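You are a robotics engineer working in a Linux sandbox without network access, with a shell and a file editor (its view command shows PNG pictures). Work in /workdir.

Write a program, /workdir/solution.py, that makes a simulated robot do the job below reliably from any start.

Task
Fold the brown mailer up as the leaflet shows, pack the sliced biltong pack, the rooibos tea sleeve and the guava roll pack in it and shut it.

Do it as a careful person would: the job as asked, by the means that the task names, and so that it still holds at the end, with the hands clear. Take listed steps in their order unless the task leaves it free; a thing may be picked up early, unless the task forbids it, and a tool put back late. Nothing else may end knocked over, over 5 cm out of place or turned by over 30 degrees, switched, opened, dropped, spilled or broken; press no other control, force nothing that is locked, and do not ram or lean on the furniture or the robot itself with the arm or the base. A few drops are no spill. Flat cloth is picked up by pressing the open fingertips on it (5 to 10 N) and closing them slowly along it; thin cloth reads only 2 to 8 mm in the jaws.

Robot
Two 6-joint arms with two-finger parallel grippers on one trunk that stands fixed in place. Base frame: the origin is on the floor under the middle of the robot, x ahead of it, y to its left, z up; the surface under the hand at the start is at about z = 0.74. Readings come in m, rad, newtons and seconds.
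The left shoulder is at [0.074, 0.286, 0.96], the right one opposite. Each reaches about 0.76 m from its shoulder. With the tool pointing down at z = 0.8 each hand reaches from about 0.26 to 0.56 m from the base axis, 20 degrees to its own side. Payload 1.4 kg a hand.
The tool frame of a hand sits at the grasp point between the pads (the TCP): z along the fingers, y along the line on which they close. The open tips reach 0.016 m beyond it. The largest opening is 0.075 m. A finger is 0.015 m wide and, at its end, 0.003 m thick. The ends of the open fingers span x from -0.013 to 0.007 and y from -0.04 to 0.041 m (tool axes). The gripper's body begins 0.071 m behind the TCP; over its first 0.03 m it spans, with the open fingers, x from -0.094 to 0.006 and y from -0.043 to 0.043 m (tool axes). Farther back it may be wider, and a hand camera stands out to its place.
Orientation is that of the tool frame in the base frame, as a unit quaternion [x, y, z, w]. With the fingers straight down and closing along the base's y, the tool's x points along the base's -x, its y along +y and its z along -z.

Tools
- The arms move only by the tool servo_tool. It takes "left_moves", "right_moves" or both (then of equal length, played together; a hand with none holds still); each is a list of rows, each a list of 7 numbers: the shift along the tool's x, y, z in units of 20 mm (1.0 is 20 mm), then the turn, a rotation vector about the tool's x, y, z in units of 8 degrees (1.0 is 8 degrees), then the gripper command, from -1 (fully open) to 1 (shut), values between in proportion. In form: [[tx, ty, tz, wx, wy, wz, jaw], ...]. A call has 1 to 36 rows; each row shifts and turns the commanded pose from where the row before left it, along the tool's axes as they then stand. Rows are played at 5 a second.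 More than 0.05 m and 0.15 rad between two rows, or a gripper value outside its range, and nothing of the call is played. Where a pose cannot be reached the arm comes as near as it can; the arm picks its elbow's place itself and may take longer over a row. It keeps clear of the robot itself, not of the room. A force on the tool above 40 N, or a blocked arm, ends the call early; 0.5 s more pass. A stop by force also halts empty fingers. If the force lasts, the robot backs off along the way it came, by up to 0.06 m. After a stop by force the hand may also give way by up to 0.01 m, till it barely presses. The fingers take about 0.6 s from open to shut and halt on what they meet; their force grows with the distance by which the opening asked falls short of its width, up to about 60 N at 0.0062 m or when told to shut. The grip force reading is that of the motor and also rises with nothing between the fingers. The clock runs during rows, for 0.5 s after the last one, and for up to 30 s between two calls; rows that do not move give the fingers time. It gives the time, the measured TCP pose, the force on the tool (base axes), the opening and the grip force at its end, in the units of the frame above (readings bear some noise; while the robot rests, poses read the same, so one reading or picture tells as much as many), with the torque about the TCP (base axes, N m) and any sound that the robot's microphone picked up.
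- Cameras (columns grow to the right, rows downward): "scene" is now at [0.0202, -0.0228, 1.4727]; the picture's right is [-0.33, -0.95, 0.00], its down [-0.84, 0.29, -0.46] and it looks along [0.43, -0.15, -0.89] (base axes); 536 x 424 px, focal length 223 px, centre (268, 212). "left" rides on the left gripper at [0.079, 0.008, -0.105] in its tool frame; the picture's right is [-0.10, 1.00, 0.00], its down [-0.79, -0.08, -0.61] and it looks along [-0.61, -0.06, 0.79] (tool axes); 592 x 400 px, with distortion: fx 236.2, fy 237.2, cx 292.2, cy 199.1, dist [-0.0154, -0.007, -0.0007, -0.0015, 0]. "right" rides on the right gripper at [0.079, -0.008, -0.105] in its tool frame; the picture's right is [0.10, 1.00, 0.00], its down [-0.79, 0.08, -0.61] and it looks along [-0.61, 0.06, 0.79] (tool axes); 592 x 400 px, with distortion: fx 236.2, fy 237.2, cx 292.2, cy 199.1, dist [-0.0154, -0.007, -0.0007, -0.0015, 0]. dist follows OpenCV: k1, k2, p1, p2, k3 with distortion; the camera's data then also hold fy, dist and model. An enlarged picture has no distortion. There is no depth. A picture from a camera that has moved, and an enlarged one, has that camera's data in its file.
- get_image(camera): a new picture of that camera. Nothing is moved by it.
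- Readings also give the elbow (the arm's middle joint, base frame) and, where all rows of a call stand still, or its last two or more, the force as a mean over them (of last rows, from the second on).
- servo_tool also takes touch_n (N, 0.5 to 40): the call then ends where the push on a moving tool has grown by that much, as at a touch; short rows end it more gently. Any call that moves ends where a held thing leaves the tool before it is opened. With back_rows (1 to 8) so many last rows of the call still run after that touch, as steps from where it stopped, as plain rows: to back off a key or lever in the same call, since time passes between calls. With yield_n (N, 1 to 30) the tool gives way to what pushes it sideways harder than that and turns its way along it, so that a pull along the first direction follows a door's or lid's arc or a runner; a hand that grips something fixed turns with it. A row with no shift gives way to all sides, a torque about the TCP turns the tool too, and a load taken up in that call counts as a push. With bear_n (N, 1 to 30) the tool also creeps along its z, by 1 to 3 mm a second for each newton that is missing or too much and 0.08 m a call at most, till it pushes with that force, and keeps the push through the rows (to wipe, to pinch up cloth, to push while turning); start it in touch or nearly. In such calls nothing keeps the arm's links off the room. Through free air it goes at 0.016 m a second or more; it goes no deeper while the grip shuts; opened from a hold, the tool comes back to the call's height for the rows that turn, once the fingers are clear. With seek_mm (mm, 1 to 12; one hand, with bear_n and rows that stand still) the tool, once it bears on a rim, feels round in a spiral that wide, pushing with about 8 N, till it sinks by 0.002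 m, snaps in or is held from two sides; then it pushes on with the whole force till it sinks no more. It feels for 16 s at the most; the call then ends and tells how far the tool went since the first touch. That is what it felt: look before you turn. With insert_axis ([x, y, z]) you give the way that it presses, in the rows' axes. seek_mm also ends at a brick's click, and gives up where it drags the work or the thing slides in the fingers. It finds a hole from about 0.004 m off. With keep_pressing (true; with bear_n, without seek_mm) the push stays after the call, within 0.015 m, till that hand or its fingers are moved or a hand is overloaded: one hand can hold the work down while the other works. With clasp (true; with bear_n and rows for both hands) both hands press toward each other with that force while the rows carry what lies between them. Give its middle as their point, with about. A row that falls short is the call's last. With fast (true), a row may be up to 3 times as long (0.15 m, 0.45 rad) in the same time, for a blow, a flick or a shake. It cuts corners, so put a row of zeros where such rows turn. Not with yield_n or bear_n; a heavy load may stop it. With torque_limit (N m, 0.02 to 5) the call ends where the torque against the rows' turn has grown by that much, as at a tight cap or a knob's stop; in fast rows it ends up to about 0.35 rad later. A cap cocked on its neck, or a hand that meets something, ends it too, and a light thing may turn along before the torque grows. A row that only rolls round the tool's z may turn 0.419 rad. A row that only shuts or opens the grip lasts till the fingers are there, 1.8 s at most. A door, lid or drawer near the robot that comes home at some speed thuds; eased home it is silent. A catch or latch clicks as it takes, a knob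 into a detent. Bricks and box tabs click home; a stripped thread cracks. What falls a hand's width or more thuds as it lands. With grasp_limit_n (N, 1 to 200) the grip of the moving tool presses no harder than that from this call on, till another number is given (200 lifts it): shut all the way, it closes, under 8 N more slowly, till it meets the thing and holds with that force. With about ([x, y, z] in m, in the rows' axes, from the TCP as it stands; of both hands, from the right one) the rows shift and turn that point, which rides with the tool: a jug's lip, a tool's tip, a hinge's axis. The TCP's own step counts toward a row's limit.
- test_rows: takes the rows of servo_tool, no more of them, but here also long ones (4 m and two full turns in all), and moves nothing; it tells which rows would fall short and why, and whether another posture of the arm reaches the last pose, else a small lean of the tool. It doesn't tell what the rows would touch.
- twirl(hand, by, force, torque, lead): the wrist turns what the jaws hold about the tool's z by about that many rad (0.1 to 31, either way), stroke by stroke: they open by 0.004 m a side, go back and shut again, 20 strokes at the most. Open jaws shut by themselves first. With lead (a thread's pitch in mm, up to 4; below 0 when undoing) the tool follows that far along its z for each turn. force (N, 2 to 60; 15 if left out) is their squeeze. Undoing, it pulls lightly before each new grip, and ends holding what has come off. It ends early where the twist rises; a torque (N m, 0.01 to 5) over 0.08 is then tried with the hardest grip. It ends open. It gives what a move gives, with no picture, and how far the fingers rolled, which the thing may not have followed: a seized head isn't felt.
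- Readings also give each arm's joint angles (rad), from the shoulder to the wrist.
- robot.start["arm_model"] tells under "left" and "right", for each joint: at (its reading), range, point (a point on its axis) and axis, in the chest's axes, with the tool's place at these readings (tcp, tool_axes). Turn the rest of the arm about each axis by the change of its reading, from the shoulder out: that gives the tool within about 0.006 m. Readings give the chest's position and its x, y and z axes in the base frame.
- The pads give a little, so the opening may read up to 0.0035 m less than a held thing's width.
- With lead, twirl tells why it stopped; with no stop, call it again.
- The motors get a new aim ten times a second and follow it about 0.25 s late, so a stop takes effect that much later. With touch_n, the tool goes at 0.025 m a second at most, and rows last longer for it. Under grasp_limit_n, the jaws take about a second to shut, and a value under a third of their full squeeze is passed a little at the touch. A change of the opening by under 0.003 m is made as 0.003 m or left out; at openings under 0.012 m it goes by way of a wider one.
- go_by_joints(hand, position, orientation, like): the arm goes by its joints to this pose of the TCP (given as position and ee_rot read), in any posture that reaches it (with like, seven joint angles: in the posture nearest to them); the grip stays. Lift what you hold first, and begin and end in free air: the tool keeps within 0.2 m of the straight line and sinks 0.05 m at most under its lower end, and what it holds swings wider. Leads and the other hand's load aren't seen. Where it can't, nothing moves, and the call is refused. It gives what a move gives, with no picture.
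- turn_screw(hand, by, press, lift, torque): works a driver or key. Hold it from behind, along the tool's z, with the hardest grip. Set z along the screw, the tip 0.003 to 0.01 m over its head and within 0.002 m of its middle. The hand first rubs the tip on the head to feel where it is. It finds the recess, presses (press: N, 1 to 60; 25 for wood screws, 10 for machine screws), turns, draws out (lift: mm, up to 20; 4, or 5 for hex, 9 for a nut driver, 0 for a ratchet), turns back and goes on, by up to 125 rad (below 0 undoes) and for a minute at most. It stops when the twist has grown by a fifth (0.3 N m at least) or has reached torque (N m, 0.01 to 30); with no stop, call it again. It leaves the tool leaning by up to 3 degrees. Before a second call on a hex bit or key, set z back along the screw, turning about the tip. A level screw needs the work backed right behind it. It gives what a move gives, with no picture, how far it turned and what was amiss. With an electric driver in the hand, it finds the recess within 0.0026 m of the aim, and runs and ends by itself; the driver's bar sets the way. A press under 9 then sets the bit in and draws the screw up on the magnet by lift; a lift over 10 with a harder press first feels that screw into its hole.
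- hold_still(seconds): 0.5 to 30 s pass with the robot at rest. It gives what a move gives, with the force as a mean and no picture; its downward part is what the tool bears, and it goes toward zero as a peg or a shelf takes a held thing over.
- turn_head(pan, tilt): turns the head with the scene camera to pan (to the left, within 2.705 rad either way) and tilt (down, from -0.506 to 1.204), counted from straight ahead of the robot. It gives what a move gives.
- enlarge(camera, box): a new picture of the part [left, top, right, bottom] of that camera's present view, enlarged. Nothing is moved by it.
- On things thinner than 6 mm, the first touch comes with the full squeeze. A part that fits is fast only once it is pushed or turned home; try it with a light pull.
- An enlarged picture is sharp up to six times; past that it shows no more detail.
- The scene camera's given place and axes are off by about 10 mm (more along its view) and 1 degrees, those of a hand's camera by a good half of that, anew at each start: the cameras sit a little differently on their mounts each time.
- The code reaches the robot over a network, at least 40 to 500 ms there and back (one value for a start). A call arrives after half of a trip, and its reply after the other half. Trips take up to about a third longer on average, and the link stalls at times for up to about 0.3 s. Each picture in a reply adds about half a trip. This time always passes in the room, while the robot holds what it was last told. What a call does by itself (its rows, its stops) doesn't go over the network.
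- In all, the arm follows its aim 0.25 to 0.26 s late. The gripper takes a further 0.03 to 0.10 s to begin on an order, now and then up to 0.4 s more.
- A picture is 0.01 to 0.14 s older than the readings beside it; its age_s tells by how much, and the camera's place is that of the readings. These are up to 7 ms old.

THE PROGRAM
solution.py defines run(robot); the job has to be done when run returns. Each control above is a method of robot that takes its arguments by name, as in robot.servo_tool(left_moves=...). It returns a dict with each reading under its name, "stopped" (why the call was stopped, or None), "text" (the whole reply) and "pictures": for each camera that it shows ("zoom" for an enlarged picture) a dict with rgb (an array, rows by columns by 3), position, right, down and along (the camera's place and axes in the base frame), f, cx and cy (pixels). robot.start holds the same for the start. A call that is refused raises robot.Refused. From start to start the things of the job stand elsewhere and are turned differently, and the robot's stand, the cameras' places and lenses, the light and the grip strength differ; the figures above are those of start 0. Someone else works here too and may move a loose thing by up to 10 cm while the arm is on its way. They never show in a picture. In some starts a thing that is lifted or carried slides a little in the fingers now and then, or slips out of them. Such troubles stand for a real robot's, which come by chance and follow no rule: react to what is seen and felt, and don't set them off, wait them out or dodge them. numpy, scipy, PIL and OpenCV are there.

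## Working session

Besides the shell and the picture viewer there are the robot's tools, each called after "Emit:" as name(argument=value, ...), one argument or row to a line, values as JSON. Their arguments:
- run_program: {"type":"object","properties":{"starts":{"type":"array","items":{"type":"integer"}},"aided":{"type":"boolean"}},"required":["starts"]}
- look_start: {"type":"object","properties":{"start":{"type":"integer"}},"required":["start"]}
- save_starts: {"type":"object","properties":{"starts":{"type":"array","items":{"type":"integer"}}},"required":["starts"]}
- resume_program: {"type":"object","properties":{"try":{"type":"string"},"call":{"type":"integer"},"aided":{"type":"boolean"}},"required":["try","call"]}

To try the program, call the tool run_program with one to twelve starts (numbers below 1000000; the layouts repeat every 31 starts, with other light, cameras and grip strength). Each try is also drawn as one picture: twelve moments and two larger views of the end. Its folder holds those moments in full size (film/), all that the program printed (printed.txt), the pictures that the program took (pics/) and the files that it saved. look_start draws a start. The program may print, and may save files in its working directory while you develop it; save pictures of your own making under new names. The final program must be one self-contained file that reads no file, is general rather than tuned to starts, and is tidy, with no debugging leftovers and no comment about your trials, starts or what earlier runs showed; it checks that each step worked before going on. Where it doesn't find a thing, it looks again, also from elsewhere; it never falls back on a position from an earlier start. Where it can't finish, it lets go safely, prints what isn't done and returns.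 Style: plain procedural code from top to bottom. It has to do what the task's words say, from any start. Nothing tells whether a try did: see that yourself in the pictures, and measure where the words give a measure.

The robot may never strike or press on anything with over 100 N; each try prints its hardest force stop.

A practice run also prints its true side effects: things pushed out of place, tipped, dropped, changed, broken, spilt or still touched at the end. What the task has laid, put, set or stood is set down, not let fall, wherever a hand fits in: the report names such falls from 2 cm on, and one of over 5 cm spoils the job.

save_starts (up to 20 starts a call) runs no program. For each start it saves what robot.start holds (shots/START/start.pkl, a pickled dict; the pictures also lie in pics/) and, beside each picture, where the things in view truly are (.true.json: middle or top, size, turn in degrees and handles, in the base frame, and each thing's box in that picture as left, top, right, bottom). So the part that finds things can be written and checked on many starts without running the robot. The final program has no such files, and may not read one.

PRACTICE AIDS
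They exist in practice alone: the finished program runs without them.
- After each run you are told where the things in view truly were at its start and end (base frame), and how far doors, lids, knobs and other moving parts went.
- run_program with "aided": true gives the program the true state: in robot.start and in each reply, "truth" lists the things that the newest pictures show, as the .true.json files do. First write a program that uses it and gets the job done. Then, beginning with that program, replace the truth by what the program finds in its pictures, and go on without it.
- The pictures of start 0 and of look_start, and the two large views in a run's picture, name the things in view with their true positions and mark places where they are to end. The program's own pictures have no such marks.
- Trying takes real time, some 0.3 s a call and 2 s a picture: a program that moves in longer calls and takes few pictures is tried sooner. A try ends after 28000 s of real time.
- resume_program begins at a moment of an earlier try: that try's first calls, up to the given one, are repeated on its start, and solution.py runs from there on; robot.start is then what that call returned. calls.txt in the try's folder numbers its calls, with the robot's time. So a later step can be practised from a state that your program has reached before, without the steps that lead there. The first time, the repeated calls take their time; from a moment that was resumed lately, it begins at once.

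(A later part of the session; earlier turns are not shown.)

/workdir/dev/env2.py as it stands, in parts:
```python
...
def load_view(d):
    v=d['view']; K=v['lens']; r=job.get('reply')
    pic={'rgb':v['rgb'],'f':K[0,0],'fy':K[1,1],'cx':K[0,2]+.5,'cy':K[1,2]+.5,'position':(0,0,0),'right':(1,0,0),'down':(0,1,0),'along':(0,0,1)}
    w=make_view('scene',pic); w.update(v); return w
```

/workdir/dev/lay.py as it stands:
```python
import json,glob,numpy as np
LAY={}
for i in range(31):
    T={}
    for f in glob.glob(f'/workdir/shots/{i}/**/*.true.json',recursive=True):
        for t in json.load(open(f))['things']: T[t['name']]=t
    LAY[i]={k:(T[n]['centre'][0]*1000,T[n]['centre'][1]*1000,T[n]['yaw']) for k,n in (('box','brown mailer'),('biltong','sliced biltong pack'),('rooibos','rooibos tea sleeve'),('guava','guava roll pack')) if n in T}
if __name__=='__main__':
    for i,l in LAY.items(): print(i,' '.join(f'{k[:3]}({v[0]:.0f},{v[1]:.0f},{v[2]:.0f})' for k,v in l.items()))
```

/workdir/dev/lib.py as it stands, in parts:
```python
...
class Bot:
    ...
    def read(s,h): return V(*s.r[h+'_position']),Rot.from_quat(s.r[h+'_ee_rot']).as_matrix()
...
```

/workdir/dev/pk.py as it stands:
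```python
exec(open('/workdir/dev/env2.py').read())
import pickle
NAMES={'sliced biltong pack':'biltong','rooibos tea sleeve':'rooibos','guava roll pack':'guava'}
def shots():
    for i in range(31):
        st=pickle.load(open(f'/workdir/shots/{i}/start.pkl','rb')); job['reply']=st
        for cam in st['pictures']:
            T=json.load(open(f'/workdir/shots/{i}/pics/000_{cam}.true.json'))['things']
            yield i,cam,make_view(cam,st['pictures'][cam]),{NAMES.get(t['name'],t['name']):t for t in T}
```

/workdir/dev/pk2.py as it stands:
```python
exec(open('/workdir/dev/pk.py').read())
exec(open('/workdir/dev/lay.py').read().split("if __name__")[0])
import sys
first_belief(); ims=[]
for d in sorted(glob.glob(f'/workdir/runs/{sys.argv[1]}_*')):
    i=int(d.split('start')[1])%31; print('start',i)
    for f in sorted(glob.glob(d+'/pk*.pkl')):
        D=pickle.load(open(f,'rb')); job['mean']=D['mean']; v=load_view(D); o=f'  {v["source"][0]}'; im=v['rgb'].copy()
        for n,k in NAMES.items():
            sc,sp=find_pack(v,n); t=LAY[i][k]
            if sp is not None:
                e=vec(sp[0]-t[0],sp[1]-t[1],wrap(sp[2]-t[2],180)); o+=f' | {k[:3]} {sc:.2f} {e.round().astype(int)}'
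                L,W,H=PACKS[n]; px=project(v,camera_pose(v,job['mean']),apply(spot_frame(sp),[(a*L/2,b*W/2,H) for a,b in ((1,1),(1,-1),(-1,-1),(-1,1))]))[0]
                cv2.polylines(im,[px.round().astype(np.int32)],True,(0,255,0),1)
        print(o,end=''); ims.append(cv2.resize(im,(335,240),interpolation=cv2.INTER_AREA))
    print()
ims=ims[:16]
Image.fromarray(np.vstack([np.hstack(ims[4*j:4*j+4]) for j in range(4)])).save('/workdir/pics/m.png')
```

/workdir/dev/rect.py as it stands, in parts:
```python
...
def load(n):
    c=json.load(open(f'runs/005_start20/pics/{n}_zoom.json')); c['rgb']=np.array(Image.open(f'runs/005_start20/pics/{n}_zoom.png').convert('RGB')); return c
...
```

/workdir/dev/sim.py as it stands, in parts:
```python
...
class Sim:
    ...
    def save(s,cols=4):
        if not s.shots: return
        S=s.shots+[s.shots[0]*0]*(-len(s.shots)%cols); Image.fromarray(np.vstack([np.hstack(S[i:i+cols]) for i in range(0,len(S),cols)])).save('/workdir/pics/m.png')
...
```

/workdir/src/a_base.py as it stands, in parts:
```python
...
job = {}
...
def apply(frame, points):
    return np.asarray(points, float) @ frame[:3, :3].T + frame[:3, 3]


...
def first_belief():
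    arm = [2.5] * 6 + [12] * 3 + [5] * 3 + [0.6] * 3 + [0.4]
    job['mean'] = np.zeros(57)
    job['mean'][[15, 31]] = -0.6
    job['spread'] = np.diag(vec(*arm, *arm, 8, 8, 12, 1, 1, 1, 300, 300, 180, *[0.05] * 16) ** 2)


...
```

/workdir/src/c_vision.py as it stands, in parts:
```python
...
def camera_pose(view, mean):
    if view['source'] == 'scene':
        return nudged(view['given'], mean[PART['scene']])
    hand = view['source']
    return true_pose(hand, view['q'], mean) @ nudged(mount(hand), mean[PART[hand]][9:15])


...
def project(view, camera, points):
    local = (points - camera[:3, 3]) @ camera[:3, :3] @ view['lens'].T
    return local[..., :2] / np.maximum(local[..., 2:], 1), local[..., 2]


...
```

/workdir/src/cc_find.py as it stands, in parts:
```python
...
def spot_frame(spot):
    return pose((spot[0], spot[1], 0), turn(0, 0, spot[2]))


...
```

```bash
cd /workdir; cat src/e_fold.py src/g_lid.py
```

```text
# ---------------------------------------------------------------- poses at the box

def shaped(angles):
    """The panels' frames in the box's frame, with some creases at other angles than they now are."""
    return panel_frames({**the_box(), 'x': 0, 'y': 0, 'yaw': 0, **angles})


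def at_box(point, lean=(0, 0), width=0.0, finger=0, push=(0, 0, 0), camera=270):
    """A waypoint in the box's frame.  With the usual camera bearing, finger is -1 on the right and 1 on the left."""
    return aim(point, lean, camera, width, finger, push, box_frame(the_box()))


def outward(hand):
    return 90 - 90 * SIDE[hand]


def inward(hand):
    return 90 + 90 * SIDE[hand]


def reaching(y):
    """How far a hand leans forward to reach so far back on the blank."""
    return np.interp(the_box()['x'] + y, (405, 495, 560), (0, 14, 32))


def holding(hand, x, y, push):
    """Shut fingers pressing the card down."""
    return at_box((x, y, THICK), (-22 * SIDE[hand], np.interp(the_box()['x'] + y, (440, 500, 560), (2, 8, 22))), push=push)


def settle(hand, waypoint):
    """Go to a waypoint and, if the hand comes to rest off it, aim beyond it; gives what was aimed at."""
    aimed = waypoint
    move({hand: [aimed]}, 100)
    for _ in range(2):
        miss = change_of(hand_pose(hand), waypoint[0])
        if not 3 < np.linalg.norm(miss[:3]) < 15:
            break
        print('   settle', miss)
        aimed = (nudged(aimed[0], 0.7 * miss),) + aimed[1:]
        move({hand: [aimed]}, 100)
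    return aimed


def pinch(hand, ready):
    move({hand: [eased(settle(hand, ready), width=0)]}, 100, grasp_limit_n=200)
    T('pinched', [hand])


def grip(hand, ready, depth=55, height=100):
    """Come along the fingers to a pose and shut them hard."""
    go_to({hand: eased(ready, depth)}, height)
    move({hand: [eased(ready, depth)]}, 100)
    pinch(hand, ready)


def let_go(hand, width=36, depth=55):
    move({hand: [eased(here(hand), width=width)] * 2 + [eased(here(hand), depth, width=width)]}, 100)


# ---------------------------------------------------------------- starting the creases

def pad_on_edge(hand, crease, panel, point, angle, gap, push):
    """The pad of the open hand's outer finger at the end of a panel; the push is along the panel, off it and down."""
    s = SIDE[hand]
    frame = shaped({crease: angle})[panel]
    tip = apply(frame, (s * (point[0] + gap), point[1], -THICK / 2))
    force = -s * push[0] * frame[:3, 0] + push[1] * frame[:3, 2] - vec(0, 0, push[2])
    return at_box(tip, (-9 * s, reaching(point[1])), 45, -s, force)


def lift_edge(hand, crease, panel, point, resists, press, top):
    """Raise a flat panel by the friction of a pad pressed against its end, far enough to leave a gap under it."""
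    s, other = SIDE[hand], OTHER[hand]

    def pad(angle, gap, *push):
        return pad_on_edge(hand, crease, panel, point, angle, gap, push or (0, 0, 0))
    held = holding(other, -45 * s, point[1], (s * press / 2, 0, -12))
    go_to({other: held, hand: pad(0, 8)}, 90)
    move({other: [eased(held, up=8), eased(held, up=2), held],
          hand: [eased(pad(0, 9), up=12), eased(pad(0, 9), up=5), pad(0, 9, 0, 0, 6)]}, 100)
    T('down', HANDS)
    felt_top(hand, 0, -s); felt_top(other, THICK)
    move({hand: [pad(0, -2, press, 0, 3), pad(0, -2, press, 0, 0)]}, 40)
    T('pressed', [hand])
    move({hand: [pad(angle, -2, press, resists * min(1, angle / 10), 0) for angle in np.linspace(0, top, 7)[1:]]}, 40)
    T('lifted', [hand])
    move({hand: [pad(top, 0), pad(0.8 * top, 18)]}, 80)


def felt_top(hand, height, finger=0):
    """Update the belief from a fingertip that rests on something of known height."""
    def tip(mean):
        return apply(true_pose(hand, read_joints(hand), mean), (0, finger * read_width(hand) / 2, 16))[2]
    mean, spread = job['mean'], job['spread']
    slopes = np.array([(tip(mean + 0.01 * e) - tip(mean)) * 100 for e in np.eye(len(mean))])
    print('   felt', hand, round(tip(mean) - height, 1), 'sd', round(np.sqrt(slopes @ spread @ slopes), 1))
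    spread = spread + np.diag(np.isin(np.arange(len(mean)), PART[hand].start + 8) * 2.0 ** 2)
    gain = spread @ slopes / (slopes @ spread @ slopes + 1)
    job['mean'] = mean + gain * (height - tip(mean))
    job['spread'] = spread - np.outer(gain, slopes @ spread)


def behind_edge(hand, panel, point, angles, gap=0.0, force=0.0):
    """Shut fingertips under the end of a raised panel or, once that is steep, against its outer face."""
    s = SIDE[hand]
    frame = shaped(angles)[panel]
    slope = 90 + np.degrees(np.arctan2(-frame[0, 0], s * frame[2, 0]))
    steep = max(slope, 55)
    tip = (apply(frame, (s * point[0], point[1], -THICK / 2))
           - np.interp(slope, (15, 90), (9, 15)) * vec(s * cos(steep), 0, sin(steep))
           + (3 + gap) * vec(s * sin(steep), 0, -cos(steep)))
    tip[2] = max(tip[2], 2.5)
    lean = np.interp(slope, (20, 90, 170), (32, 20, 10))
    forward_lean = max(reaching(point[1]), np.interp(slope, (20, 60), (0, 22)) if the_box()['back'] > 45 else 0)
    return at_box(tip, (-s * lean, forward_lean), push=force * (frame[:3, 2] - vec(s * max(0, cos(slope)), 0, 0)))


def crease_back_ear(hand):
    """Lay a back ear over onto its wall, so that it stands up when let go."""
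    ear = hand + ' back ear'
    lift_edge(hand, ear, ear, (157, 90), 1.5, 4.6, 54)
    T('let go'); use_truth()
    start = the_box()[ear]

    def behind(angle, gap=0.0, force=0.0):
        return behind_edge(hand, ear, (157, 90), {ear: angle}, gap, force)
    ready = behind(start, 12)
    move({hand: [eased(ready, 15), eased(ready, 5)]}, 100)
    move({hand: [ready] + [behind(angle, 0, min(2, (angle - start) / 10)) for angle in np.linspace(start, 178, 10)]
          + [behind(178, 0, 3)]}, 70)
    move({hand: [behind(angle) for angle in (165, 135, 105)] + [eased(behind(85, 10), up=25)]}, 150)
    expect({ear: 90}, 8)
    T(ear); use_truth()


def start_side(hand):
    lift_edge(hand, hand + ' top', hand + ' inner', (253.6, 0), 1.9, 5.5, 56)
    T('side'); use_truth()


# ---------------------------------------------------------------- the front wall

def on_back_ear(hand, angle, slant, width=0.0, moment=0.0, down=0.0):
    """A firm grip on a back ear with the wall at some angle; the fingers lean by that angle less the slant."""
    lean = angle - slant
    spot = apply(shaped({'back': angle})['back'], (SIDE[hand] * 100, 61.5 + 38, 29))
    frame, width, push = at_box(spot + 12 * vec(0, sin(lean), -cos(lean)), (0, lean), width, push=(0, 0, -down))
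    push[3:] = box_frame(the_box())[:3, 0] * (moment + down * (spot[1] - 61.5) / 1000)
    return frame, width, push


def turn_back_wall(hand, slant, end, down=(0, 0)):
    start = the_box()['back']
    move({hand: [on_back_ear(hand, start + (end - start) * part, slant, 0, min(0.3, part), np.interp(part, (0, 1), down))
                 for part in np.linspace(0, 1, 6)[1:]]}, 60)
    expect({'back': end}, 2); T('turned', HANDS); SH(-70)


def behind_front(angle, gap=0.0, force=0.0):
    """The right hand's shut fingertips under the front wall's edge or, once that is steep, against its outer face."""
    frame = shaped({'front': angle})['front']
    steep = max(angle, 58)
    tip = (apply(frame, (25, -133, -THICK / 2)) - np.interp(angle, (15, 90), (11, 15)) * vec(0, -cos(steep), sin(steep))
           + (3 + gap) * vec(0, -sin(steep), -cos(steep)))
    return at_box(tip, (-22, np.interp(angle, (30, 90, 170), (30, 10, 0))), camera=outward('right'),
                  push=force * (frame[:3, 2] + vec(0, max(0, cos(angle)), 0)))


def crease_front_wall():
    """Press the front wall down over the floor and keep it there a while, so that it stands up when let go."""
    held = at_box((0, 25, THICK), (-20, 25), push=(0, 0, -14))
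    go_to({'right': held}, 100)
    move({'right': [eased(held, up=15), eased(held, up=2), held]}, 100)
    grip('left', on_back_ear('left', 0, -8, 36))
    turn_back_wall('left', -8, 46)
    move({'left': [on_back_ear('left', 20, -8)] * 2, 'right': [held, eased(held, 60)]}, 80); T('back', HANDS)
    expect({'x': FX, 'y': FY, 'yaw': -90, 'back': 20}, 3)
    move({'left': [on_back_ear('left', 20, -8)]}, 80); T('carried', ['left']); SH(-20)
    let_go('left'); T('rest'); SH(-20)
    def under(y, force=0.0):
        return at_box((25, y, 5), (-22, np.interp(y, (-140, -113), (22, 32))), camera=outward('right'), push=(0, force, 0))
    held = holding('left', -25, -15, (0, -2, -14))
    go_to({'right': under(-140), 'left': held}, 90)
    move({'right': [eased(under(-140), up=15), under(-140), under(-113)]}, 100); T('under', ['right']); SH(-20)
    move({'left': [eased(holding('left', -25, -10, (0, 0, 0)), up=32), eased(held, up=2), held],
          'right': [under(-113), under(-113, 2), under(-113, 3)]}, 60); T('held', HANDS); SH(-20)
    move({'right': [behind_front(angle, 0, 4) for angle in np.linspace(35, 85, 5)] + [behind_front(60), behind_front(35, 5)]}, 70); T('stage 1', HANDS); SH(-20)
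    use_truth()
    held = holding('left', -25, 42, (0, -2, -14))
    move({'left': [eased(here('left'), up=10), eased(held, up=10), held]}, 100)
    move({'right': [behind_front(angle, 0, min(4.3, (angle - 40) / 10)) for angle in np.linspace(40, 150, 9)]
          + [behind_front(152, 0, 8), at_box((25, -13, 31), (-22, 0), push=(0, 4, -20), camera=outward('right'))]}, 60); T('stage 2', HANDS); SH(-20)
    for _ in range(HOLD):
        call('hold_still', seconds=30); T('hold')
    move({'right': [behind_front(angle) for angle in (150, 130, 105)] + [eased(behind_front(80, 10), up=25)]}, 120); T('front'); SH(-20)
    use_truth()
FX, FY, HOLD = 455, 30, 2


def on_front_wall(hand, angle, width=0.0, down=0.0):
    """A firm grip on the front wall."""
    s = SIDE[hand]
    return at_box((s * 45, -61.5 - 34 * cos(angle), 34 * sin(angle)), (-32 * s, 90 - angle), width,
                  push=(0, 0, -down), camera=outward(hand))


def round_front_ear(hand, angle, gap=0.0, force=0.0):
    """The open hand's far finger on the outer face of a front ear."""
    s, ear = SIDE[hand], hand + ' front ear'
    frame = shaped({ear: angle})[ear]
    tip = apply(frame, (s * 142, -85, -THICK / 2 - gap - np.interp(angle, (0, 90, 170), (8, 4, 0))))
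    return at_box(tip, (-32 * s, 0), 70, s, force * frame[:3, 2], inward(hand))


def take_front_wall(hand):
    grip(hand, on_front_wall(hand, the_box()['front'], 36), depth=60)
    move({hand: [on_front_wall(hand, 91, down=12)]}, 60)
    expect({'front': 90}, 2)


def crease_front_ear(hand):
    """While the other hand holds the front wall, swing its ear round and pinch the two together."""
    s, ear = SIDE[hand], hand + ' front ear'
    start = the_box()[ear]
    ready = round_front_ear(hand, start, 18)
    go_to({hand: ready}, 100)
    move({hand: [eased(ready, up=70), ready]}, 100)
    move({hand: [round_front_ear(hand, angle, 0, 1.7) for angle in np.linspace(start, 165, 10)]}, 70); T('swept', HANDS); SH(-90, 50)
    move({hand: [round_front_ear(hand, angle, 4) for angle in (145, 125, 100, 75)]
          + [eased(round_front_ear(hand, 70, 8), up=70)]}, 120)
    expect({ear: 90}, 8); T(ear); use_truth()


def fold_front_ears():
    take_front_wall('right')
    move({'left': [eased(here('left'), 90)]}, 150)
    crease_front_ear('left')
    take_front_wall('left')
    let_go('right', depth=70); use_truth()
    crease_front_ear('right')
    expect({'x': NX, 'y': NY, 'yaw': -90}, 3)
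    move({'right': [own_side('right', 380, 230, 130)]}, 250, by_joints=True)
    move({'left': [on_front_wall('left', 91), on_front_wall('left', 91), on_front_wall('left', 91, down=8)]}, 100); T('carried'); use_truth()
NX, NY = 350, 0


# ---------------------------------------------------------------- the back wall and the sides

def raise_back_wall():
    """Turn the back wall upright hand over hand by its ears; the left hand is left holding it and the box."""
    start = the_box()['back']
    grip('right', on_back_ear('right', start, start, 36))
    turn_back_wall('right', start, 49, (0, 6)); use_truth()
    let_go('left', depth=70); T('left off'); use_truth()
    grip('left', on_back_ear('left', the_box()['back'], 53, 36))
    let_go('right')
    turn_back_wall('left', 53, 90, (6, 3))
    carry_back()
def carry_back():
    expect({'x': 395, 'y': 0, 'yaw': -90}, 3)
    move({'right': [own_side('right', 330, 230, 130)]}, 250, by_joints=True)
    move({'left': [on_back_ear('left', 90, 53, 0, 0.2), on_back_ear('left', 90, 53, 0, 0.2), on_back_ear('left', 90, 53, 0, 0.3, 12)]}, 80)


def on_side(hand, outer, bend, width=0.0, force=0.0):
    """The leading finger on the outer face of a side's inner wall, with the side raised and its end bent over."""
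    s = SIDE[hand]
    frame = shaped({hand + ' outer': outer, hand + ' top': bend * 0.65, hand + ' inner': bend * 0.35})[hand + ' inner']
    tip = apply(frame, (s * 230, -4, -THICK / 2 - np.interp(outer + bend, (70, 100, 180), (7, 4, 0))))
    lean = np.interp(outer + bend, (70, 130, 180, 240), (28, 18, 10, 0))
    return at_box(tip, (-s * lean, 22), width, s, force * frame[:3, 2])


def astride(hand, height, width, down=0):
    """One finger on either face of a rolled side; low down, the palm bears on the side's top."""
    return at_box((SIDE[hand] * 99.7, 2, height), (0, 29), width, push=(0, 0, -down))


def roll(hand):
    s = SIDE[hand]
    outer, top, inner = (f'{hand} {name}' for name in ('outer', 'top', 'inner'))
    start = the_box()

    def behind(angle, gap=0.0, force=0.0):
        return behind_edge(hand, inner, (253.6 - 3 * force, 0), {outer: angle, top: start[top] + 14 * force,
                                                                 inner: start[inner] + 8 * force}, gap, force)
    ready = behind(start[outer], 12)
    go_to({hand: eased(ready, 15)}, 100)
    move({hand: [eased(ready, 15), eased(ready, 5)]}, 100)
    way = [ready, behind(start[outer]), behind(start[outer] + 1, 0, 0.6)]
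    way += [behind(start[outer] + angle, 0, 1.2) for angle in (6, 14, 22)]
    way += [on_side(hand, angle, 42, width, 1.2) for angle, width in ((36, 16), (50, 36), (64, 56), (78, 70))]
    move({hand: way}, 70); T('raised', [hand])
    way = [on_side(hand, 90, 42, 70, 1.8)]
    way += [on_side(hand, 90, bend, width, 2.8) for bend, width in
            ((52, 70), (70, 70), (90, 68), (110, 66), (130, 52), (145, 42), (158, 38))]
    move({hand: way + [at_box((s * 93, 2, 13), (0, 29), 38)]}, 70); T('rolled', HANDS)
    move({hand: [astride(hand, 13, 0)] * 7}, 60, grasp_limit_n=50); T('squeezed', [hand])
    for attempt in range(3):
        move({hand: [astride(hand, 13, 14)] * 4}, 60); T('eased', [hand])
        move({hand: [astride(hand, 13, 0)] * 7}, 60, grasp_limit_n=14); T('light', [hand]); print(job['reply'][hand + '_gripper_force'])
        move({hand: [astride(hand, 6, 0, 8), astride(hand, 6, 0, 20), astride(hand, 6, 0, 20)]}, 30); T('slid', [hand])
        if job['clicks']:
            break
    move({hand: [astride(hand, 8, 0, 8)]}, 60)
    expect({outer: 90, top: 83, inner: 97}, 1)


def fold_sides():
    roll('right')
    let_go('left'); T('left off', HANDS); checkpoint(); use_truth()
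    roll('left'); checkpoint()
    move({hand: [astride(hand, 12, 0), astride(hand, 12, 24), astride(hand, 12, 24)] for hand in HANDS}, 60)

    def on_top(hand, height, width=0, down=0):
        return at_box((SIDE[hand] * 97.5, -12, height), (0, 20), width, push=(0, 0, -down))
    move({hand: [on_top(hand, 95, 24), on_top(hand, 92), on_top(hand, 92), on_top(hand, 78), on_top(hand, 76, 0, 17)]
          for hand in HANDS}, 80, grasp_limit_n=200); T('tops', HANDS)
    move({hand: [on_top(hand, 78), on_top(hand, 110)] for hand in HANDS}, 100); T('free', HANDS)


# ---------------------------------------------------------------- the lid

def on_flap(hand, lid, flap, width=0.0, down=0.0):
    """A firm grip on the end of the tuck flap, the hand lying in the flap's plane; down pushes along the lid."""
    s = SIDE[hand]
    frames = shaped({'lid': lid, 'flap': flap})
    axes = frames['flap'][:3, :3] @ turn(-90, 0, 0) @ turn(0, 53 * s, 0) @ turn(0, 0, outward(hand) + 180) @ FLIP
    tool = pose(apply(frames['flap'], (s * 36, 296, 0)), axes) @ pose((0, 0, -16))
    box = box_frame(the_box())
    return box @ tool, float(width), np.r_[-down * box[:3, :3] @ frames['lid'][:3, 1], 0, 0, 0]


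def twisting(waypoint, moment, shear=(0, 0, 0)):
    """A waypoint that also pushes with a moment about the box's X and a force in the box's axes."""
    axes = box_frame(the_box())[:3, :3]
    return waypoint[0], waypoint[1], waypoint[2] + np.r_[axes @ vec(*shear), axes[:, 0] * moment]


def round_wing(hand, angle, gap=0.0, force=0.0):
    """Shut fingertips on the outer face of a lid's wing."""
    s, wing = SIDE[hand], hand + ' wing'
    frame = shaped({wing: angle})[wing]
    tip = apply(frame, (s * 140, 207, -THICK / 2 - gap - np.interp(angle, (0, 90, 170), (8, 7, 3))))
    return at_box(tip, (-32 * s, np.interp(angle, (0, 90), (5, 26))), push=force * frame[:3, 2], camera=outward(hand))


def beside_lid(hand):
    return at_box((SIDE[hand] * 190, -50, 220), (-40 * SIDE[hand], 10), 40, camera=outward(hand))


def take_flap(hand):
    box = the_box()
    ready = on_flap(hand, box['lid'], box['flap'], 40)
    move({hand: [beside_lid(hand), eased(ready, 55)]}, 250, by_joints=True)
    pinch(hand, ready)
    move({hand: [on_flap(hand, 0, 0, down=8)]}, 60)
    expect({'lid': 0, 'flap': 0}, 2)


def crease_wing(hand):
    """While the other hand holds the lid, swing a wing round onto it, so that it stands square when let go."""
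    wing = hand + ' wing'
    start = the_box()[wing]
    ready = round_wing(hand, start, 16)
    move({hand: [eased(beside_lid(hand), width=0), eased(ready, 70)]}, 250, by_joints=True)
    move({hand: [eased(ready, 70), ready]}, 100); SH(-60, 30, (0, 40, 170), 520)
    move({hand: [round_wing(hand, angle, 0, 2.8) for angle in np.linspace(start, 175, 11)] + [round_wing(hand, 180, 0, 4)]}, 70); T('swept', HANDS); SH(-90, 30, (0, 40, 170), 520)
    if WHOLD: call('hold_still', seconds=WHOLD)
    move({hand: [round_wing(hand, angle, 4) for angle in (145, 125, 100, 75)] + [eased(round_wing(hand, 70, 8), 70)]}, 120)
    expect({wing: 94}, 8); T(wing)


def stand_square(hand):
    """Bring the lid forward and upright again, so that a box that has tipped back stands on its floor."""
    move({hand: [on_flap(hand, 10, 0, down=4), on_flap(hand, 0, 0, down=6)]}, 60); T('square', [hand])


def fold_wings():
    take_flap('right'); T('flap held', HANDS)
    crease_wing('left')
    stand_square('right')
    take_flap('left'); T('flap held', HANDS); SH(-90, 30, (0, 40, 170), 520)
    let_go('right', 40, 60)
    crease_wing('right')
    stand_square('left')


def bend_flap():
    """With the flap in the left hand, bend it forward, then bring the lid half way down."""
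    def held(lid, flap, down, moment, shear):
        return twisting(on_flap('left', lid, flap, 0, down), moment, shear * vec(0, cos(lid), sin(lid)))
    weight = at_box((100, -42, 76), (-35, 0), push=(0, 0, -12), camera=outward('right'))
    move({'right': [eased(weight, 90)]}, 250, by_joints=True)
    move({'right': [eased(weight, up=20), eased(weight, up=3), weight]}, 80); T('weight', HANDS)
    move({'left': [held(-10, 15, 6, 0.15, 2.5), held(-20, 45, 6, 0.15, 3.5), held(-25, 75, 6, 0.15, 3.8), held(-27, 106, 6, 0.15, 3.8)]}, 60)
    T('bent', ['left']); SH(-170, 15, (0, 0, 150), 520)
    move({'left': [held(-14, 80, 6, 0.1, 1.5), held(0, 56, 6, 0, -0.5)]}, 100)
    move({'right': [eased(weight, up=15), eased(weight, 90)]}, 100)
    move({'left': [held(15, 48, 6, 0, -2), held(28, 40, 6, 0, -2.4), held(42, 30, 5, -0.1, -4)]}, 60)
    T('forward', ['left']); SH(-170, 15, (0, 0, 150), 520)
    move({'left': [held(20, 52, 3, 0, 0), on_flap('left', 20, 52, 40), on_flap('left', 20, 52, 40)]}, 80)
    move({'left': [eased(here('left'), 50)]}, 100); T('off', ['left'])
    expect({'lid': 20, 'flap': 52}, 5); checkpoint(); use_truth()


def on_lid(lid, force=0.0):
    """The right hand's shut fingertips on the lid's outer face."""
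    frame = shaped({'lid': lid})['lid']
    return at_box(apply(frame, (0, 134.4 + 92, -THICK / 2)), (-20, 10), push=force * frame[:3, 2], camera=outward('right'))


def over_corner(lid, flap, lever, push=(0, 0, 0)):
    """The right hand astride the crease between lid and flap, one fingertip on the flap and one on the lid."""
    frames = shaped({'lid': lid, 'flap': flap})
    reach = min(62, np.sqrt(72 ** 2 - (lever * sin(flap)) ** 2) - lever * cos(flap))
    front = apply(frames['flap'], (-35, 253.7 + lever, -THICK / 2))
    span = apply(frames['lid'], (-35, 253.7 - reach, -THICK / 2)) - front
    lean = max(np.interp(lid, (15, 40), (12, -5)), np.degrees(np.arctan2(span[2], span[1])))
    return twisting(aim((0, 0, 0), (-32, 0), outward('right'), np.linalg.norm(span), 1,
                        frame=box_frame(the_box()) @ pose(front, turn(lean, 0, 0))), 0, push)


def behind_box(gap=0.0, force=0.0):
    """The left hand's shut fingertips as a stop behind the box."""
    return at_box((-38, 61.5 + THICK / 2 + 4 + gap, 45), (52, -16), push=(0, -force, 0), camera=outward('left'))


def tuck_flap():
    """Bend the flap in behind the front wall while the lid comes down, and press the lid home."""
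    box = the_box()
    ready = over_corner(box['lid'], box['flap'], 55)
    move({'left': [beside_lid('left'), at_box((-170, 85, 80), (48, -5), camera=outward('left'))], 'right': [beside_lid('right'), eased(ready, up=30)]}, 250, by_joints=True); T('over', HANDS)
    move({'right': [eased(ready, up=8), over_corner(28, 64, 55, (0, 0.5, -1.5)), over_corner(36, 76, 53, (0, 1.5, -1.5))]}, 50); T('half', HANDS); SH(-170, 15, (0, 0, 150), 520)
    move({'left': [eased(behind_box(12), 30), behind_box()]}, 100); T('stop', HANDS); SH(-170, 15, (0, 0, 150), 520)
    move({'right': [over_corner(42, 96, 50, (0, 3, -2)), over_corner(46, 114, 46, (0, 3.5, -3))], 'left': [behind_box(0, 1), behind_box(0, 1.5)]}, 30); T('pushed', HANDS); SH(-170, 15, (0, 0, 150), 520)
    move({'right': [over_corner(56, 114, 45, (0, 3.5, -4))]}, 30); T('edge', HANDS)
    move({'right': [over_corner(66, 112, 40, (0, 3, -6)), over_corner(72, 106, 27, (0, 1.5, -7)), over_corner(78, 100, 14, (0, 0, -8))]}, 30); T('in', HANDS); SH(-170, 15, (0, 0, 150), 520)
    ready = eased(on_lid(70), up=25)
    move({'left': [behind_box(0, 0), behind_box(15), behind_box(15)], 'right': [over_corner(74, 104, 14), eased(over_corner(74, 104, 14), up=35), ready]}, 80); T('opened', HANDS)
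    move({'right': [ready, on_lid(72), on_lid(80, 3), on_lid(90, 4), on_lid(90, 12)]}, 60); T('shut', HANDS); SH(-170, 15, (0, 0, 150), 520)
    move({'right': [on_lid(90), eased(on_lid(90), up=60)], 'left': [behind_box(20), eased(behind_box(20), 60)]}, 60); T('free', HANDS); SH(-170, 15, (0, 0, 150), 520)
WHOLD = 3
```

```bash
cd /workdir; python dev/lay.py; cat dev/env2.py; sed -n 1,183p dev/sim.py | cut -c1-260 | sed -n 1,70p
```

```text
0 box(308,-52,-102) bil(455,271,92) roo(233,-474,-103) gua(523,-303,61)
1 box(389,39,-75) bil(335,503,-155) roo(583,-203,-106) gua(344,-294,34)
2 box(361,14,-107) bil(558,387,-91) roo(556,-289,-100) gua(405,-294,154)
3 box(371,-25,-34) bil(289,293,-149) roo(462,-441,-165) gua(266,-334,-141)
4 box(382,-36,142) bil(544,344,31) roo(449,-388,174) gua(405,-491,40)
5 box(481,88,155) bil(420,362,151) roo(412,-312,-142) gua(251,-397,-51)
6 box(514,-60,46) bil(399,354,126) roo(636,-269,-148) gua(453,-332,68)
7 box(253,-46,-85) bil(499,287,8) roo(469,-277,167) gua(306,-370,-74)
8 box(335,-72,-85) bil(660,237,-78) roo(500,-406,-114) gua(523,-275,170)
9 box(289,-123,-102) bil(356,348,42) roo(552,-387,-5) gua(410,-477,-50)
10 box(449,6,-41) bil(479,329,-158) roo(545,-336,-143) gua(372,-393,12)
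11 box(275,-123,-67) bil(461,260,-170) roo(515,-447,170) gua(243,-427,123)
12 box(461,-57,61) bil(308,228,31) roo(495,-388,152) gua(286,-487,118)
13 box(302,-104,-75) bil(481,413,-61) roo(462,-472,-4) gua(229,-426,118)
14 box(440,78,-64) bil(314,469,-47) roo(301,-386,-14) gua(317,-187,-126)
15 box(361,-124,-104) bil(619,269,-106) roo(360,-538,67) gua(575,-371,61)
16 box(444,93,41) bil(295,449,49) roo(365,-279,158) gua(215,-270,-47)
17 box(352,-110,-111) bil(400,258,118) roo(479,-383,142) gua(493,-521,70)
18 box(426,-124,-76) bil(460,325,-40) roo(602,-276,15) gua(338,-476,-16)
19 box(346,-83,-56) bil(411,283,41) roo(401,-418,30) gua(254,-420,-123)
20 box(338,-5,-90) bil(489,254,97) roo(555,-252,84) gua(264,-362,-164)
21 box(354,-49,-76) bil(349,402,150) roo(243,-285,-177) gua(477,-331,67)
22 box(429,38,156) bil(252,271,-27) roo(470,-454,80) gua(253,-362,-176)
23 box(380,-112,-90) bil(539,203,106) roo(356,-645,47) gua(221,-440,-77)
24 box(424,77,-144) bil(221,192,-93) roo(503,-441,102) gua(281,-569,79)
25 box(367,-148,-88) bil(485,152,163) roo(481,-424,35) gua(306,-581,-137)
26 box(364,18,-109) bil(476,338,4) roo(521,-291,32) gua(232,-412,-163)
27 box(556,16,86) bil(523,322,41) roo(414,-418,138) gua(322,-225,112)
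28 box(298,25,-99) bil(547,372,175) roo(553,-378,57) gua(405,-347,118)
29 box(405,-14,-89) bil(619,365,-82) roo(627,-298,152) gua(371,-407,-63)
30 box(342,-125,-32) bil(425,257,-53) roo(429,-388,87) gua(223,-427,-34)
import os,glob,json
_d=os.getcwd(); os.chdir('/tmp')
for _f in sorted(glob.glob('/workdir/src/[a-y]*_*.py'))+['/workdir/dev/harness.py']: exec(compile(open(_f).read(),_f,'exec'))
os.chdir(_d); print=builtins.print
from PIL import Image
def load_view(d):
    v=d['view']; K=v['lens']; r=job.get('reply')
    pic={'rgb':v['rgb'],'f':K[0,0],'fy':K[1,1],'cx':K[0,2]+.5,'cy':K[1,2]+.5,'position':(0,0,0),'right':(1,0,0),'down':(0,1,0),'along':(0,0,1)}
    w=make_view('scene',pic); w.update(v); return w
"""my own rough stand-in for the robot and the blank, from measurements; exec after env2"""
import mujoco, collections, time
from scipy.spatial import ConvexHull
PAR=dict(mu_table=0.5,mu_card=0.4,mu_finger=0.45,mu_pad=0.5,Mp=1.25,keep=0.54,yld=8.,lim=180.,err=0.)
PACKS_SIM={'biltong':(140,56,17,0.08),'rooibos':(125,54,18,0.05),'guava':(115,44,17,0.08)}
def _s(a): return ' '.join(f'{x:.6g}' for x in np.ravel(a))
def build_xml(box,P,packs):
    meshes=[]; rng=np.random.default_rng(P.get('seed',0))
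    def mesh(name,v): meshes.append(f'<mesh name="{name}" vertex="{_s(np.array(v,float)/1000)}"/>'); return f'type="mesh" mesh="{name}"'
    def panel(n,origin):
        par,pt,ax,out=PANELS[n]; o=vec(*pt,0) if pt else vec(0,0,0); g=''; out=np.array(out,float)
        def slab(tag,pts,m=None):
            pts=np.array(pts,float); a=ConvexHull(pts).volume*1e-6
            return f'<geom name="{n}{tag}" {mesh(n+tag,[(x-o[0],y-o[1],z) for x,y in pts for z in (-1.4,1.4)])} mass="{a*0.45:.6f}" class="card"/>'
        def rect(tag,x0,x1,y0,y1): return f'<geom name="{n}{tag}" type="box" pos="{_s(vec((x0+x1)/2-o[0],(y0+y1)/2-o[1],0)/1000)}" size="{_s(vec(abs(x1-x0)/2,abs(y1-y0)/2,1.4)/1000)}" mass="{abs((x1-x0)*(y1-y0))*0.45e-6:.6f}" class="card"/>'
        if n=='floor':
            g=rect('',-94.3,94.3,-61.5,61.5)
            for s in (-1,1):
                g+=rect(f'#o{s}',s*99,s*103.2,-61.5,61.5)
                for i,(a,b) in enumerate(((-61.5,-45),(-19.5,19.5),(45,61.5))): g+=rect(f'#b{s}{i}',s*94.3,s*99,a,b)
        elif n in ('front','back','lid') or n.endswith(('outer','top')): g=rect('',out[:,0].min(),out[:,0].max(),out[:,1].min(),out[:,1].max())
        else: g=slab('',out)
        if n.endswith('inner'):
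            s=np.sign(out[0,0])
            for t in (-1,1): g+=rect(f'#tab{t}',s*253,s*256.5,t*21,t*43)
        kids=''.join(panel(c,o) for c in CREASES if PANELS[c][0]==n)
        if par is None: return f'<body name="floor" pos="{box["x"]/1000} {box["y"]/1000} 0.0014" euler="0 0 {box["yaw"]}"><freejoint name="floor"/>{g}{kids}</body>'
        on=out[abs((out-o[:2])@vec(-ax[1],ax[0]))<0.1]; L=np.ptp(on@vec(*ax))/1000
        return f'<body name="{n}" pos="{_s((o-origin)/1000)}"><joint name="{n}" axis="{ax[0]} {ax[1]} 0" range="-100 {P["lim"]}" stiffness="{P["Mp"]*L}" damping="{0.03*L}" frictionloss="{0.12*L}" solimpfriction="0.99 0.99 0.001" armature="2e-5"/>{g}{kids}</bod
    def arm(h):
        f=''
        for s in (-1,1):
            def ring(z,x0,x1,y0,y1): return [(x,s*y,z) for x in (x0,x1) for y in (y0,y1)]
            f+=f'''<body name="{h}_f{s}" gravcomp="1"><joint name="{h}_f{s}" type="slide" axis="0 {s} 0" range="0 0.0375" armature="0.3" damping="60"/>
            <geom name="{h}:pad{s}" {mesh(f'{h}p{s}',ring(16,-7,4,0,1.2)+ring(-19,-42,6,0,1.2))} class="hand" condim="4" friction="{P["mu_pad"]} 0.008 0.0001"/>
            {''.join(f'<geom name="{h}:pad{s}#{i}" type="sphere" size="0.001" pos="{x/1000} {s*0.0008} {z/1000}" class="hand" mass="0.0001" friction="0.7 0.005 0.0001"/>' for i,(x,z) in enumerate(((-2,13),(2,0),(-17,1),(3,-12),(-14,-12),(-30,-12))))}
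            <geom name="{h}:tip{s}" {mesh(f'{h}t{s}',ring(16,-7,4,0.6,3)+ring(-19,-42,6,0.6,8))} class="hand"/>
            <geom name="{h}:finger{s}" {mesh(f'{h}g{s}',ring(-19,-42,6,0.6,8)+ring(-57,-80,6,2,25)+ring(-71,-88,6,2,25))} class="hand"/></body>'''
        c=-SIDE[h]*0.008; fr=P.get('fr',(0.2,0.9,0.65,0.08,0.06,0.05))
        def J(i,ax): return f'<joint name="{h}{i}" axis="{ax}" armature="0.03" damping="{(5,5,5,1,1,1)[i]}" frictionloss="{fr[i]}" solreffriction="0.004 1" solimpfriction="0.999 0.999 0.001"/>'
        return f'''<body name="{h}" pos="{_s((shoulder(h)+rng.normal(size=3)*P['err'])/1000)}" gravcomp="1">{J(0,'0 0 1')}<geom type="sphere" size="0.04" contype="0" conaffinity="0" mass="0.3"/>
        <body pos="0.02 0 0" gravcomp="1">{J(1,'0 1 0')}<geom name="{h}:upper" type="capsule" fromto="0 0 0 0 0 0.264" size="0.04" class="hand" mass="1"/>
        <body pos="0 0 0.264" euler="0 -90 0" gravcomp="1">{J(2,'0 1 0')}<geom name="{h}:forearm" type="capsule" fromto="0.03 0 0.06 0.245 0 0.06" size="0.05" class="hand" mass="0.8"/>
        <body pos="0.245 0 0.06" gravcomp="1">{J(3,'0 1 0')}<geom name="{h}:wrist" type="capsule" fromto="0.074 0 0.065 0.02 0 0.05" size="0.046" class="hand" mass="0.3"/>
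        <body pos="0.074 0 0" euler="0 -90 0" gravcomp="1">{J(4,'1 0 0')}<geom name="{h}:knuckle" type="sphere" size="0.046" class="hand" mass="0.2"/>
        <body gravcomp="1">{J(5,'0 0 1')}<geom name="{h}:motor" type="cylinder" fromto="0 0 0 0 0 -0.066" size="0.031" class="hand" mass="0.3"/>
        <body name="{h}_tcp" pos="-0.044 0 -0.1663" euler="0 180 0" gravcomp="1">
        <geom name="{h}:body" type="box" pos="-0.044 0 -0.083" size="0.05 0.043 0.018" class="hand" mass="0.1"/>
        <geom name="{h}:stalk" type="capsule" fromto="-0.02 0 -0.125 0.07 {c} -0.118" size="0.007" class="hand" mass="0.01"/>
        <geom name="{h}:camera" type="box" pos="0.088 {c} -0.117" size="0.013 0.013 0.012" euler="0 -38 0" class="hand" mass="0.02"/>{f}
        </body></body></body></body></body></body></body>'''
    body=panel('floor',vec(0,0,0)); arms=arm('left')+arm('right')
    pk=''.join(f'<body name="{n}" pos="{x/1000} {y/1000} {PACKS_SIM[n][2]/2000}" euler="0 0 {a}"><freejoint/><geom name="{n}" type="box" size="{_s(vec(*PACKS_SIM[n][:3])/2000)}" mass="{PACKS_SIM[n][3]}" friction="0.5 0.005 0.0001"/></body>' for n,(x,y,a) in pa
    act=''.join(f'<position joint="{h}{i}" kp="{k}"/>' for h in HANDS for i,k in enumerate(P.get('kp',(80,80,80,13,10,10))))+''.join(f'<position joint="{h}_f{s}" kp="19000" forcerange="-60 60"/>' for h in HANDS for s in (-1,1))
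    eq=''.join(f'<joint joint1="{h}_f1" joint2="{h}_f-1" solref="0.004 1"/>' for h in HANDS)
    return f'''<mujoco><option timestep="0.002" integrator="implicitfast" cone="elliptic" impratio="10" noslip_iterations="0"><flag multiccd="enable"/></option>
    <default><geom solref="0.005 1" solimp="0.95 0.99 0.0005"/><default class="card"><geom friction="{P['mu_card']} 0.005 0.0001" solimp="0.99 0.999 0.0005"/></default>
    <default class="hand"><geom friction="{P['mu_finger']} 0.005 0.0001" mass="0.02" priority="2" solimp="0.99 0.999 0.0005"/></default></default>
    <asset>{''.join(meshes)}</asset><worldbody><geom name="table" type="plane" size="2 2 0.1" friction="{P['mu_table']} 0.005 0.0001" priority="1" solimp="0.99 0.999 0.0005"/>
    <geom name="plate" type="box" pos="0.0 0 0.155" size="0.165 0.45 0.012"/>{body}{arms}{pk}</worldbody>
    <contact>{''.join(f'<exclude body1="{h}_f1" body2="{h}_f-1"/><exclude body1="world" body2="{h}"/>' for h in HANDS)}</contact><equality>{eq}</equality><actuator>{act}</actuator></mujoco>'''
class Sim:
    class Refused(Exception): pass
    def __init__(s,x=390,y=0,yaw=-90,sets={},packs={},**P):
        s.P=dict(PAR,**P); s.m=mujoco.MjModel.from_xml_string(build_xml(dict(x=x,y=y,yaw=yaw),s.P,packs)); s.d=mujoco.MjData(s.m); m,d=s.m,s.d; s.packs=list(packs)
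        for i in range(m.ngeom):
            n=m.geom(i).name
            if ':' in n:
                L=n.startswith('left'); m.geom_contype[i]=2 if L else 4; m.geom_conaffinity[i]=5 if L else 3
                if n.endswith('upper'): m.geom_contype[i]=m.geom_conaffinity[i]=0
```

```bash
cd /workdir; time python dev/pk2.py 065; cat dev/log.sh dev/f.sh dev/mont.py
```

```text
start 12
  s | bil 0.47 [-11 -11   0] | roo 0.00 [-45 941 -62]  l | bil 0.77 [-6 -9  0] | roo 0.00 [-259  941  -63] | gua 0.00 [ 410 1181   62]  s | bil 0.42 [ 332 -843   25] | roo 0.60 [-5 -6  0] | gua 0.49 [-2 -6 -1]  r | bil 0.51 [ 397 -963   57] | gua 0.92 [-2 -3  0]  s | bil 0.48 [-11 -11  -1] | roo 0.02 [-213  940  -62]  l | bil 0.51 [-4 -8 -1] | roo 0.00 [-207  942  -62] | gua 0.00 [ 446 1176   63]  s | bil 0.17 [ 310 -921  -65] | roo 0.28 [-4 -5  0] | gua 0.53 [-2 -6 -1]  r | bil 0.42 [ 363 -953  -65] | roo 0.94 [-6 -3  0] | gua 0.51 [-2 -5  0]
start 16
  s | bil 0.52 [-7 -6  0] | roo 0.00 [ 207 1041  -69]  l | bil 0.50 [-9 -4  0] | roo 0.00 [ -64 1046  -67] | gua 0.08 [ 640 1020  -46]  s | bil 0.51 [ 363 -857   36] | roo 0.67 [-3  1  0] | gua 0.39 [-2  2  0]  r | bil 0.54 [ 432 -970  -50] | roo 0.71 [-11  -3  -2] | gua 0.61 [-7 -3  1]  s | bil 0.52 [-8 -6  1] | roo 0.05 [ 180 1005   22]  l | bil 0.32 [-7 -5  4] | roo 0.00 [ 179 1010   22] | gua 0.07 [ 648 1019  -45]  s | bil 0.37 [ 352 -858   27] | roo 0.67 [-3  1  0] | gua 0.33 [-1  2  0]  r | bil 0.49 [ 433 -970  -33] | roo 0.96 [-5  0  0]
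start 25
  s | bil 0.56 [ 0 -4  0] | roo 0.00 [-55 944 -35] | gua 0.00 [ 284 1279  -43]  l | bil 0.57 [145 239 -58] | roo 0.21 [ 216 1005   56] | gua 0.10 [ 533 1151   47]  s | bil 0.01 [ 197 -726  -77] | roo 0.57 [-3  0 -1] | gua 0.80 [-3  2  0]  r | bil 0.49 [ 270 -680   73] | gua 0.95 [0 0 1]  s | bil 0.55 [ 0 -4  0] | roo 0.05 [-216  944  -35] | gua 0.02 [ 307 1279  -43]  l | bil 0.75 [-11  -1  -1] | roo 0.00 [-127  944  -35] | gua 0.23 [ 549 1120   44]  s | gua 0.54 [-3  2  0]  r | bil 0.39 [ 237 -738   77] | roo 0.89 [-4  0  0]
start 27
  s | bil 0.56 [-6  3  1] | roo 0.00 [ -96 1083  -48]  l | bil 0.55 [ 210 -745   80] | roo 0.00 [-248  645   41] | gua 0.11 [618 872 -24]  s | roo 0.55 [-8  6  0] | gua 0.93 [-6  7  0]  r | bil 0.50 [ 301 -928   61] | roo 0.52 [-11   7   0] | gua 0.80 [-13   2   1]  s | bil 0.50 [-6  3  0] | roo 0.00 [ -88 1047   42]  l | bil 0.60 [-8  1  2] | roo 0.00 [ -36 1046   42] | gua 0.00 [ 398 1011   68]  s | bil 0.25 [ 170 -746   57] | roo 0.46 [-8  6 -1] | gua 0.93 [-6  7  0]  r | bil 0.59 [  353 -1114   -68] | roo 0.84 [-9  7  0] | gua 0.99 [-8  6  0]
start 4
  s | bil 0.49 [-9  6  0] | roo 0.00 [  35 1070    6]  l | bil 0.40 [ 142 -820  -82] | roo 0.00 [-131 1064    6]  s | bil 0.49 [   93 -1009   -31] | roo 0.75 [-7  8  0] | gua 0.71 [-6 10  0]  r | bil 0.51 [ 219 -884  -34] | roo 0.46 [-5 11  0] | gua 0.72 [-5 11  1]  s | bil 0.44 [-9  6  0]  l | bil 0.56 [-13   5   1] | roo 0.00 [  19 1067    5]  s | bil 0.42 [   96 -1011   -33] | roo 0.57 [-7  8  0] | gua 0.22 [-8  9  0]  r | bil 0.45 [ 190 -852  -42] | roo 0.94 [-5 10  1] | gua 0.76 [-4  9  2]
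start 7
  s | bil 0.64 [-7 -1  0] | roo 0.00 [ 16 952  13]  l | bil 0.61 [-14   5   2] | roo 0.00 [-133  954   13] | gua 0.07 [ 542 1066  -17]  s | bil 0.34 [  98 -960   -8] | roo 0.76 [1 2 0] | gua 0.60 [3 3 0]  r | bil 0.45 [  37 -961   -9] | roo 0.50 [-8 -2  0] | gua 0.72 [-2  0  1]  s | bil 0.63 [-8 -1  0] | roo 0.00 [ 16 952  14]  l | bil 0.61 [ 181 -500  -58] | roo 0.00 [ 77 991 -77] | gua 0.11 [ 556 1071  -18]  s | bil 0.33 [  98 -960   -8] | roo 0.74 [1 2 0] | gua 0.62 [3 3 0]  r | bil 0.47 [  201 -1014   -46] | gua 0.77 [0 2 0]
#!/bin/sh
d=$(ls -d /workdir/runs/${1}* | tail -1); cat $(find $d -name log.txt | head -1)
#!/bin/sh
sed -E -e 's/front=(89|90|91) back=(89|90|91)//; s/Lo=(89|90) Lt=[0-9]+ Li=[0-9]+ Lfe=(89|90|91) Lbe=(89|90|91)//; s/Ro=(89|90) Rt=[0-9]+ Ri=[0-9]+ Rfe=(89|90|91) Rbe=(89|90|91)//; s/biltong>rooibos:[0-9]* //; s/floor>biltong:[0-9]* //; s/rooibos>guava:[0-9]*//; s/  +/ /g' | grep -v '^ *$'
import sys,glob
from PIL import Image, ImageDraw
# mont.py run cols scale idx...
run=sorted(glob.glob(f'/workdir/runs/{sys.argv[1]}*'))[-1]; cols=int(sys.argv[2]); sc=float(sys.argv[3])
fs=sorted(glob.glob(run+'/pics/*.png'))
if len(sys.argv)>4:
    sel=[]
    for a in sys.argv[4:]:
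        if '-' in a:
            lo,hi=a.split('-'); sel+=[f for f in fs if int(lo)<=int(f.split('/')[-1].split('_')[0])<=int(hi)]
        else: sel+=[f for f in fs if int(f.split('/')[-1].split('_')[0])==int(a)]
    fs=sel
ims=[Image.open(f).convert('RGB') for f in fs]
w=int(max(i.width for i in ims)*sc); h=int(max(i.height for i in ims)*sc)
M=Image.new('RGB',(w*cols,h*((len(ims)+cols-1)//cols)))
for k,(f,i) in enumerate(zip(fs,ims)):
    i=i.resize((int(i.width*sc),int(i.height*sc)),Image.LANCZOS); ImageDraw.Draw(i).text((3,3),f.split('/')[-1][:-4],fill=(255,255,0))
    M.paste(i,(k%cols*w,k//cols*h))
M.save('/workdir/pics/m.png'); print(M.size,len(ims))
real	0m44.421s
user	0m41.756s
sys	0m2.775s
```

```bash
cd /workdir; cat > dev/pk3.py <<'EOF'
exec(open('/workdir/dev/pk.py').read())
exec(open('/workdir/dev/lay.py').read().split("if __name__")[0])
first_belief(); rows=[]
for d in sorted(glob.glob('/workdir/runs/065_*')):
    i=int(d.split('start')[1])%31; row=[]
    fs=sorted(glob.glob(d+'/pk*.pkl'))
    for n,k in NAMES.items():
        for f in (fs[:2] if k=='biltong' else [fs[2],fs[7] if k=='rooibos' else fs[3]]):
            D=pickle.load(open(f,'rb')); job['mean']=D['mean']; v=load_view(D); t=LAY[i][k]
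            g=np.stack(np.meshgrid(np.arange(-95,95,1.),np.arange(50,-50,-1.),[17]),-1)[:,:,0]
            px=project(v,camera_pose(v,job['mean']),apply(spot_frame(t),g))[0].astype(np.float32)
            row.append(cv2.remap(v['rgb'],px[...,0],px[...,1],cv2.INTER_LINEAR))
    rows.append(np.hstack(row))
Image.fromarray(np.vstack(rows)).save('pics/m.png')
EOF
python dev/pk3.py
```

```text
(no output)
```

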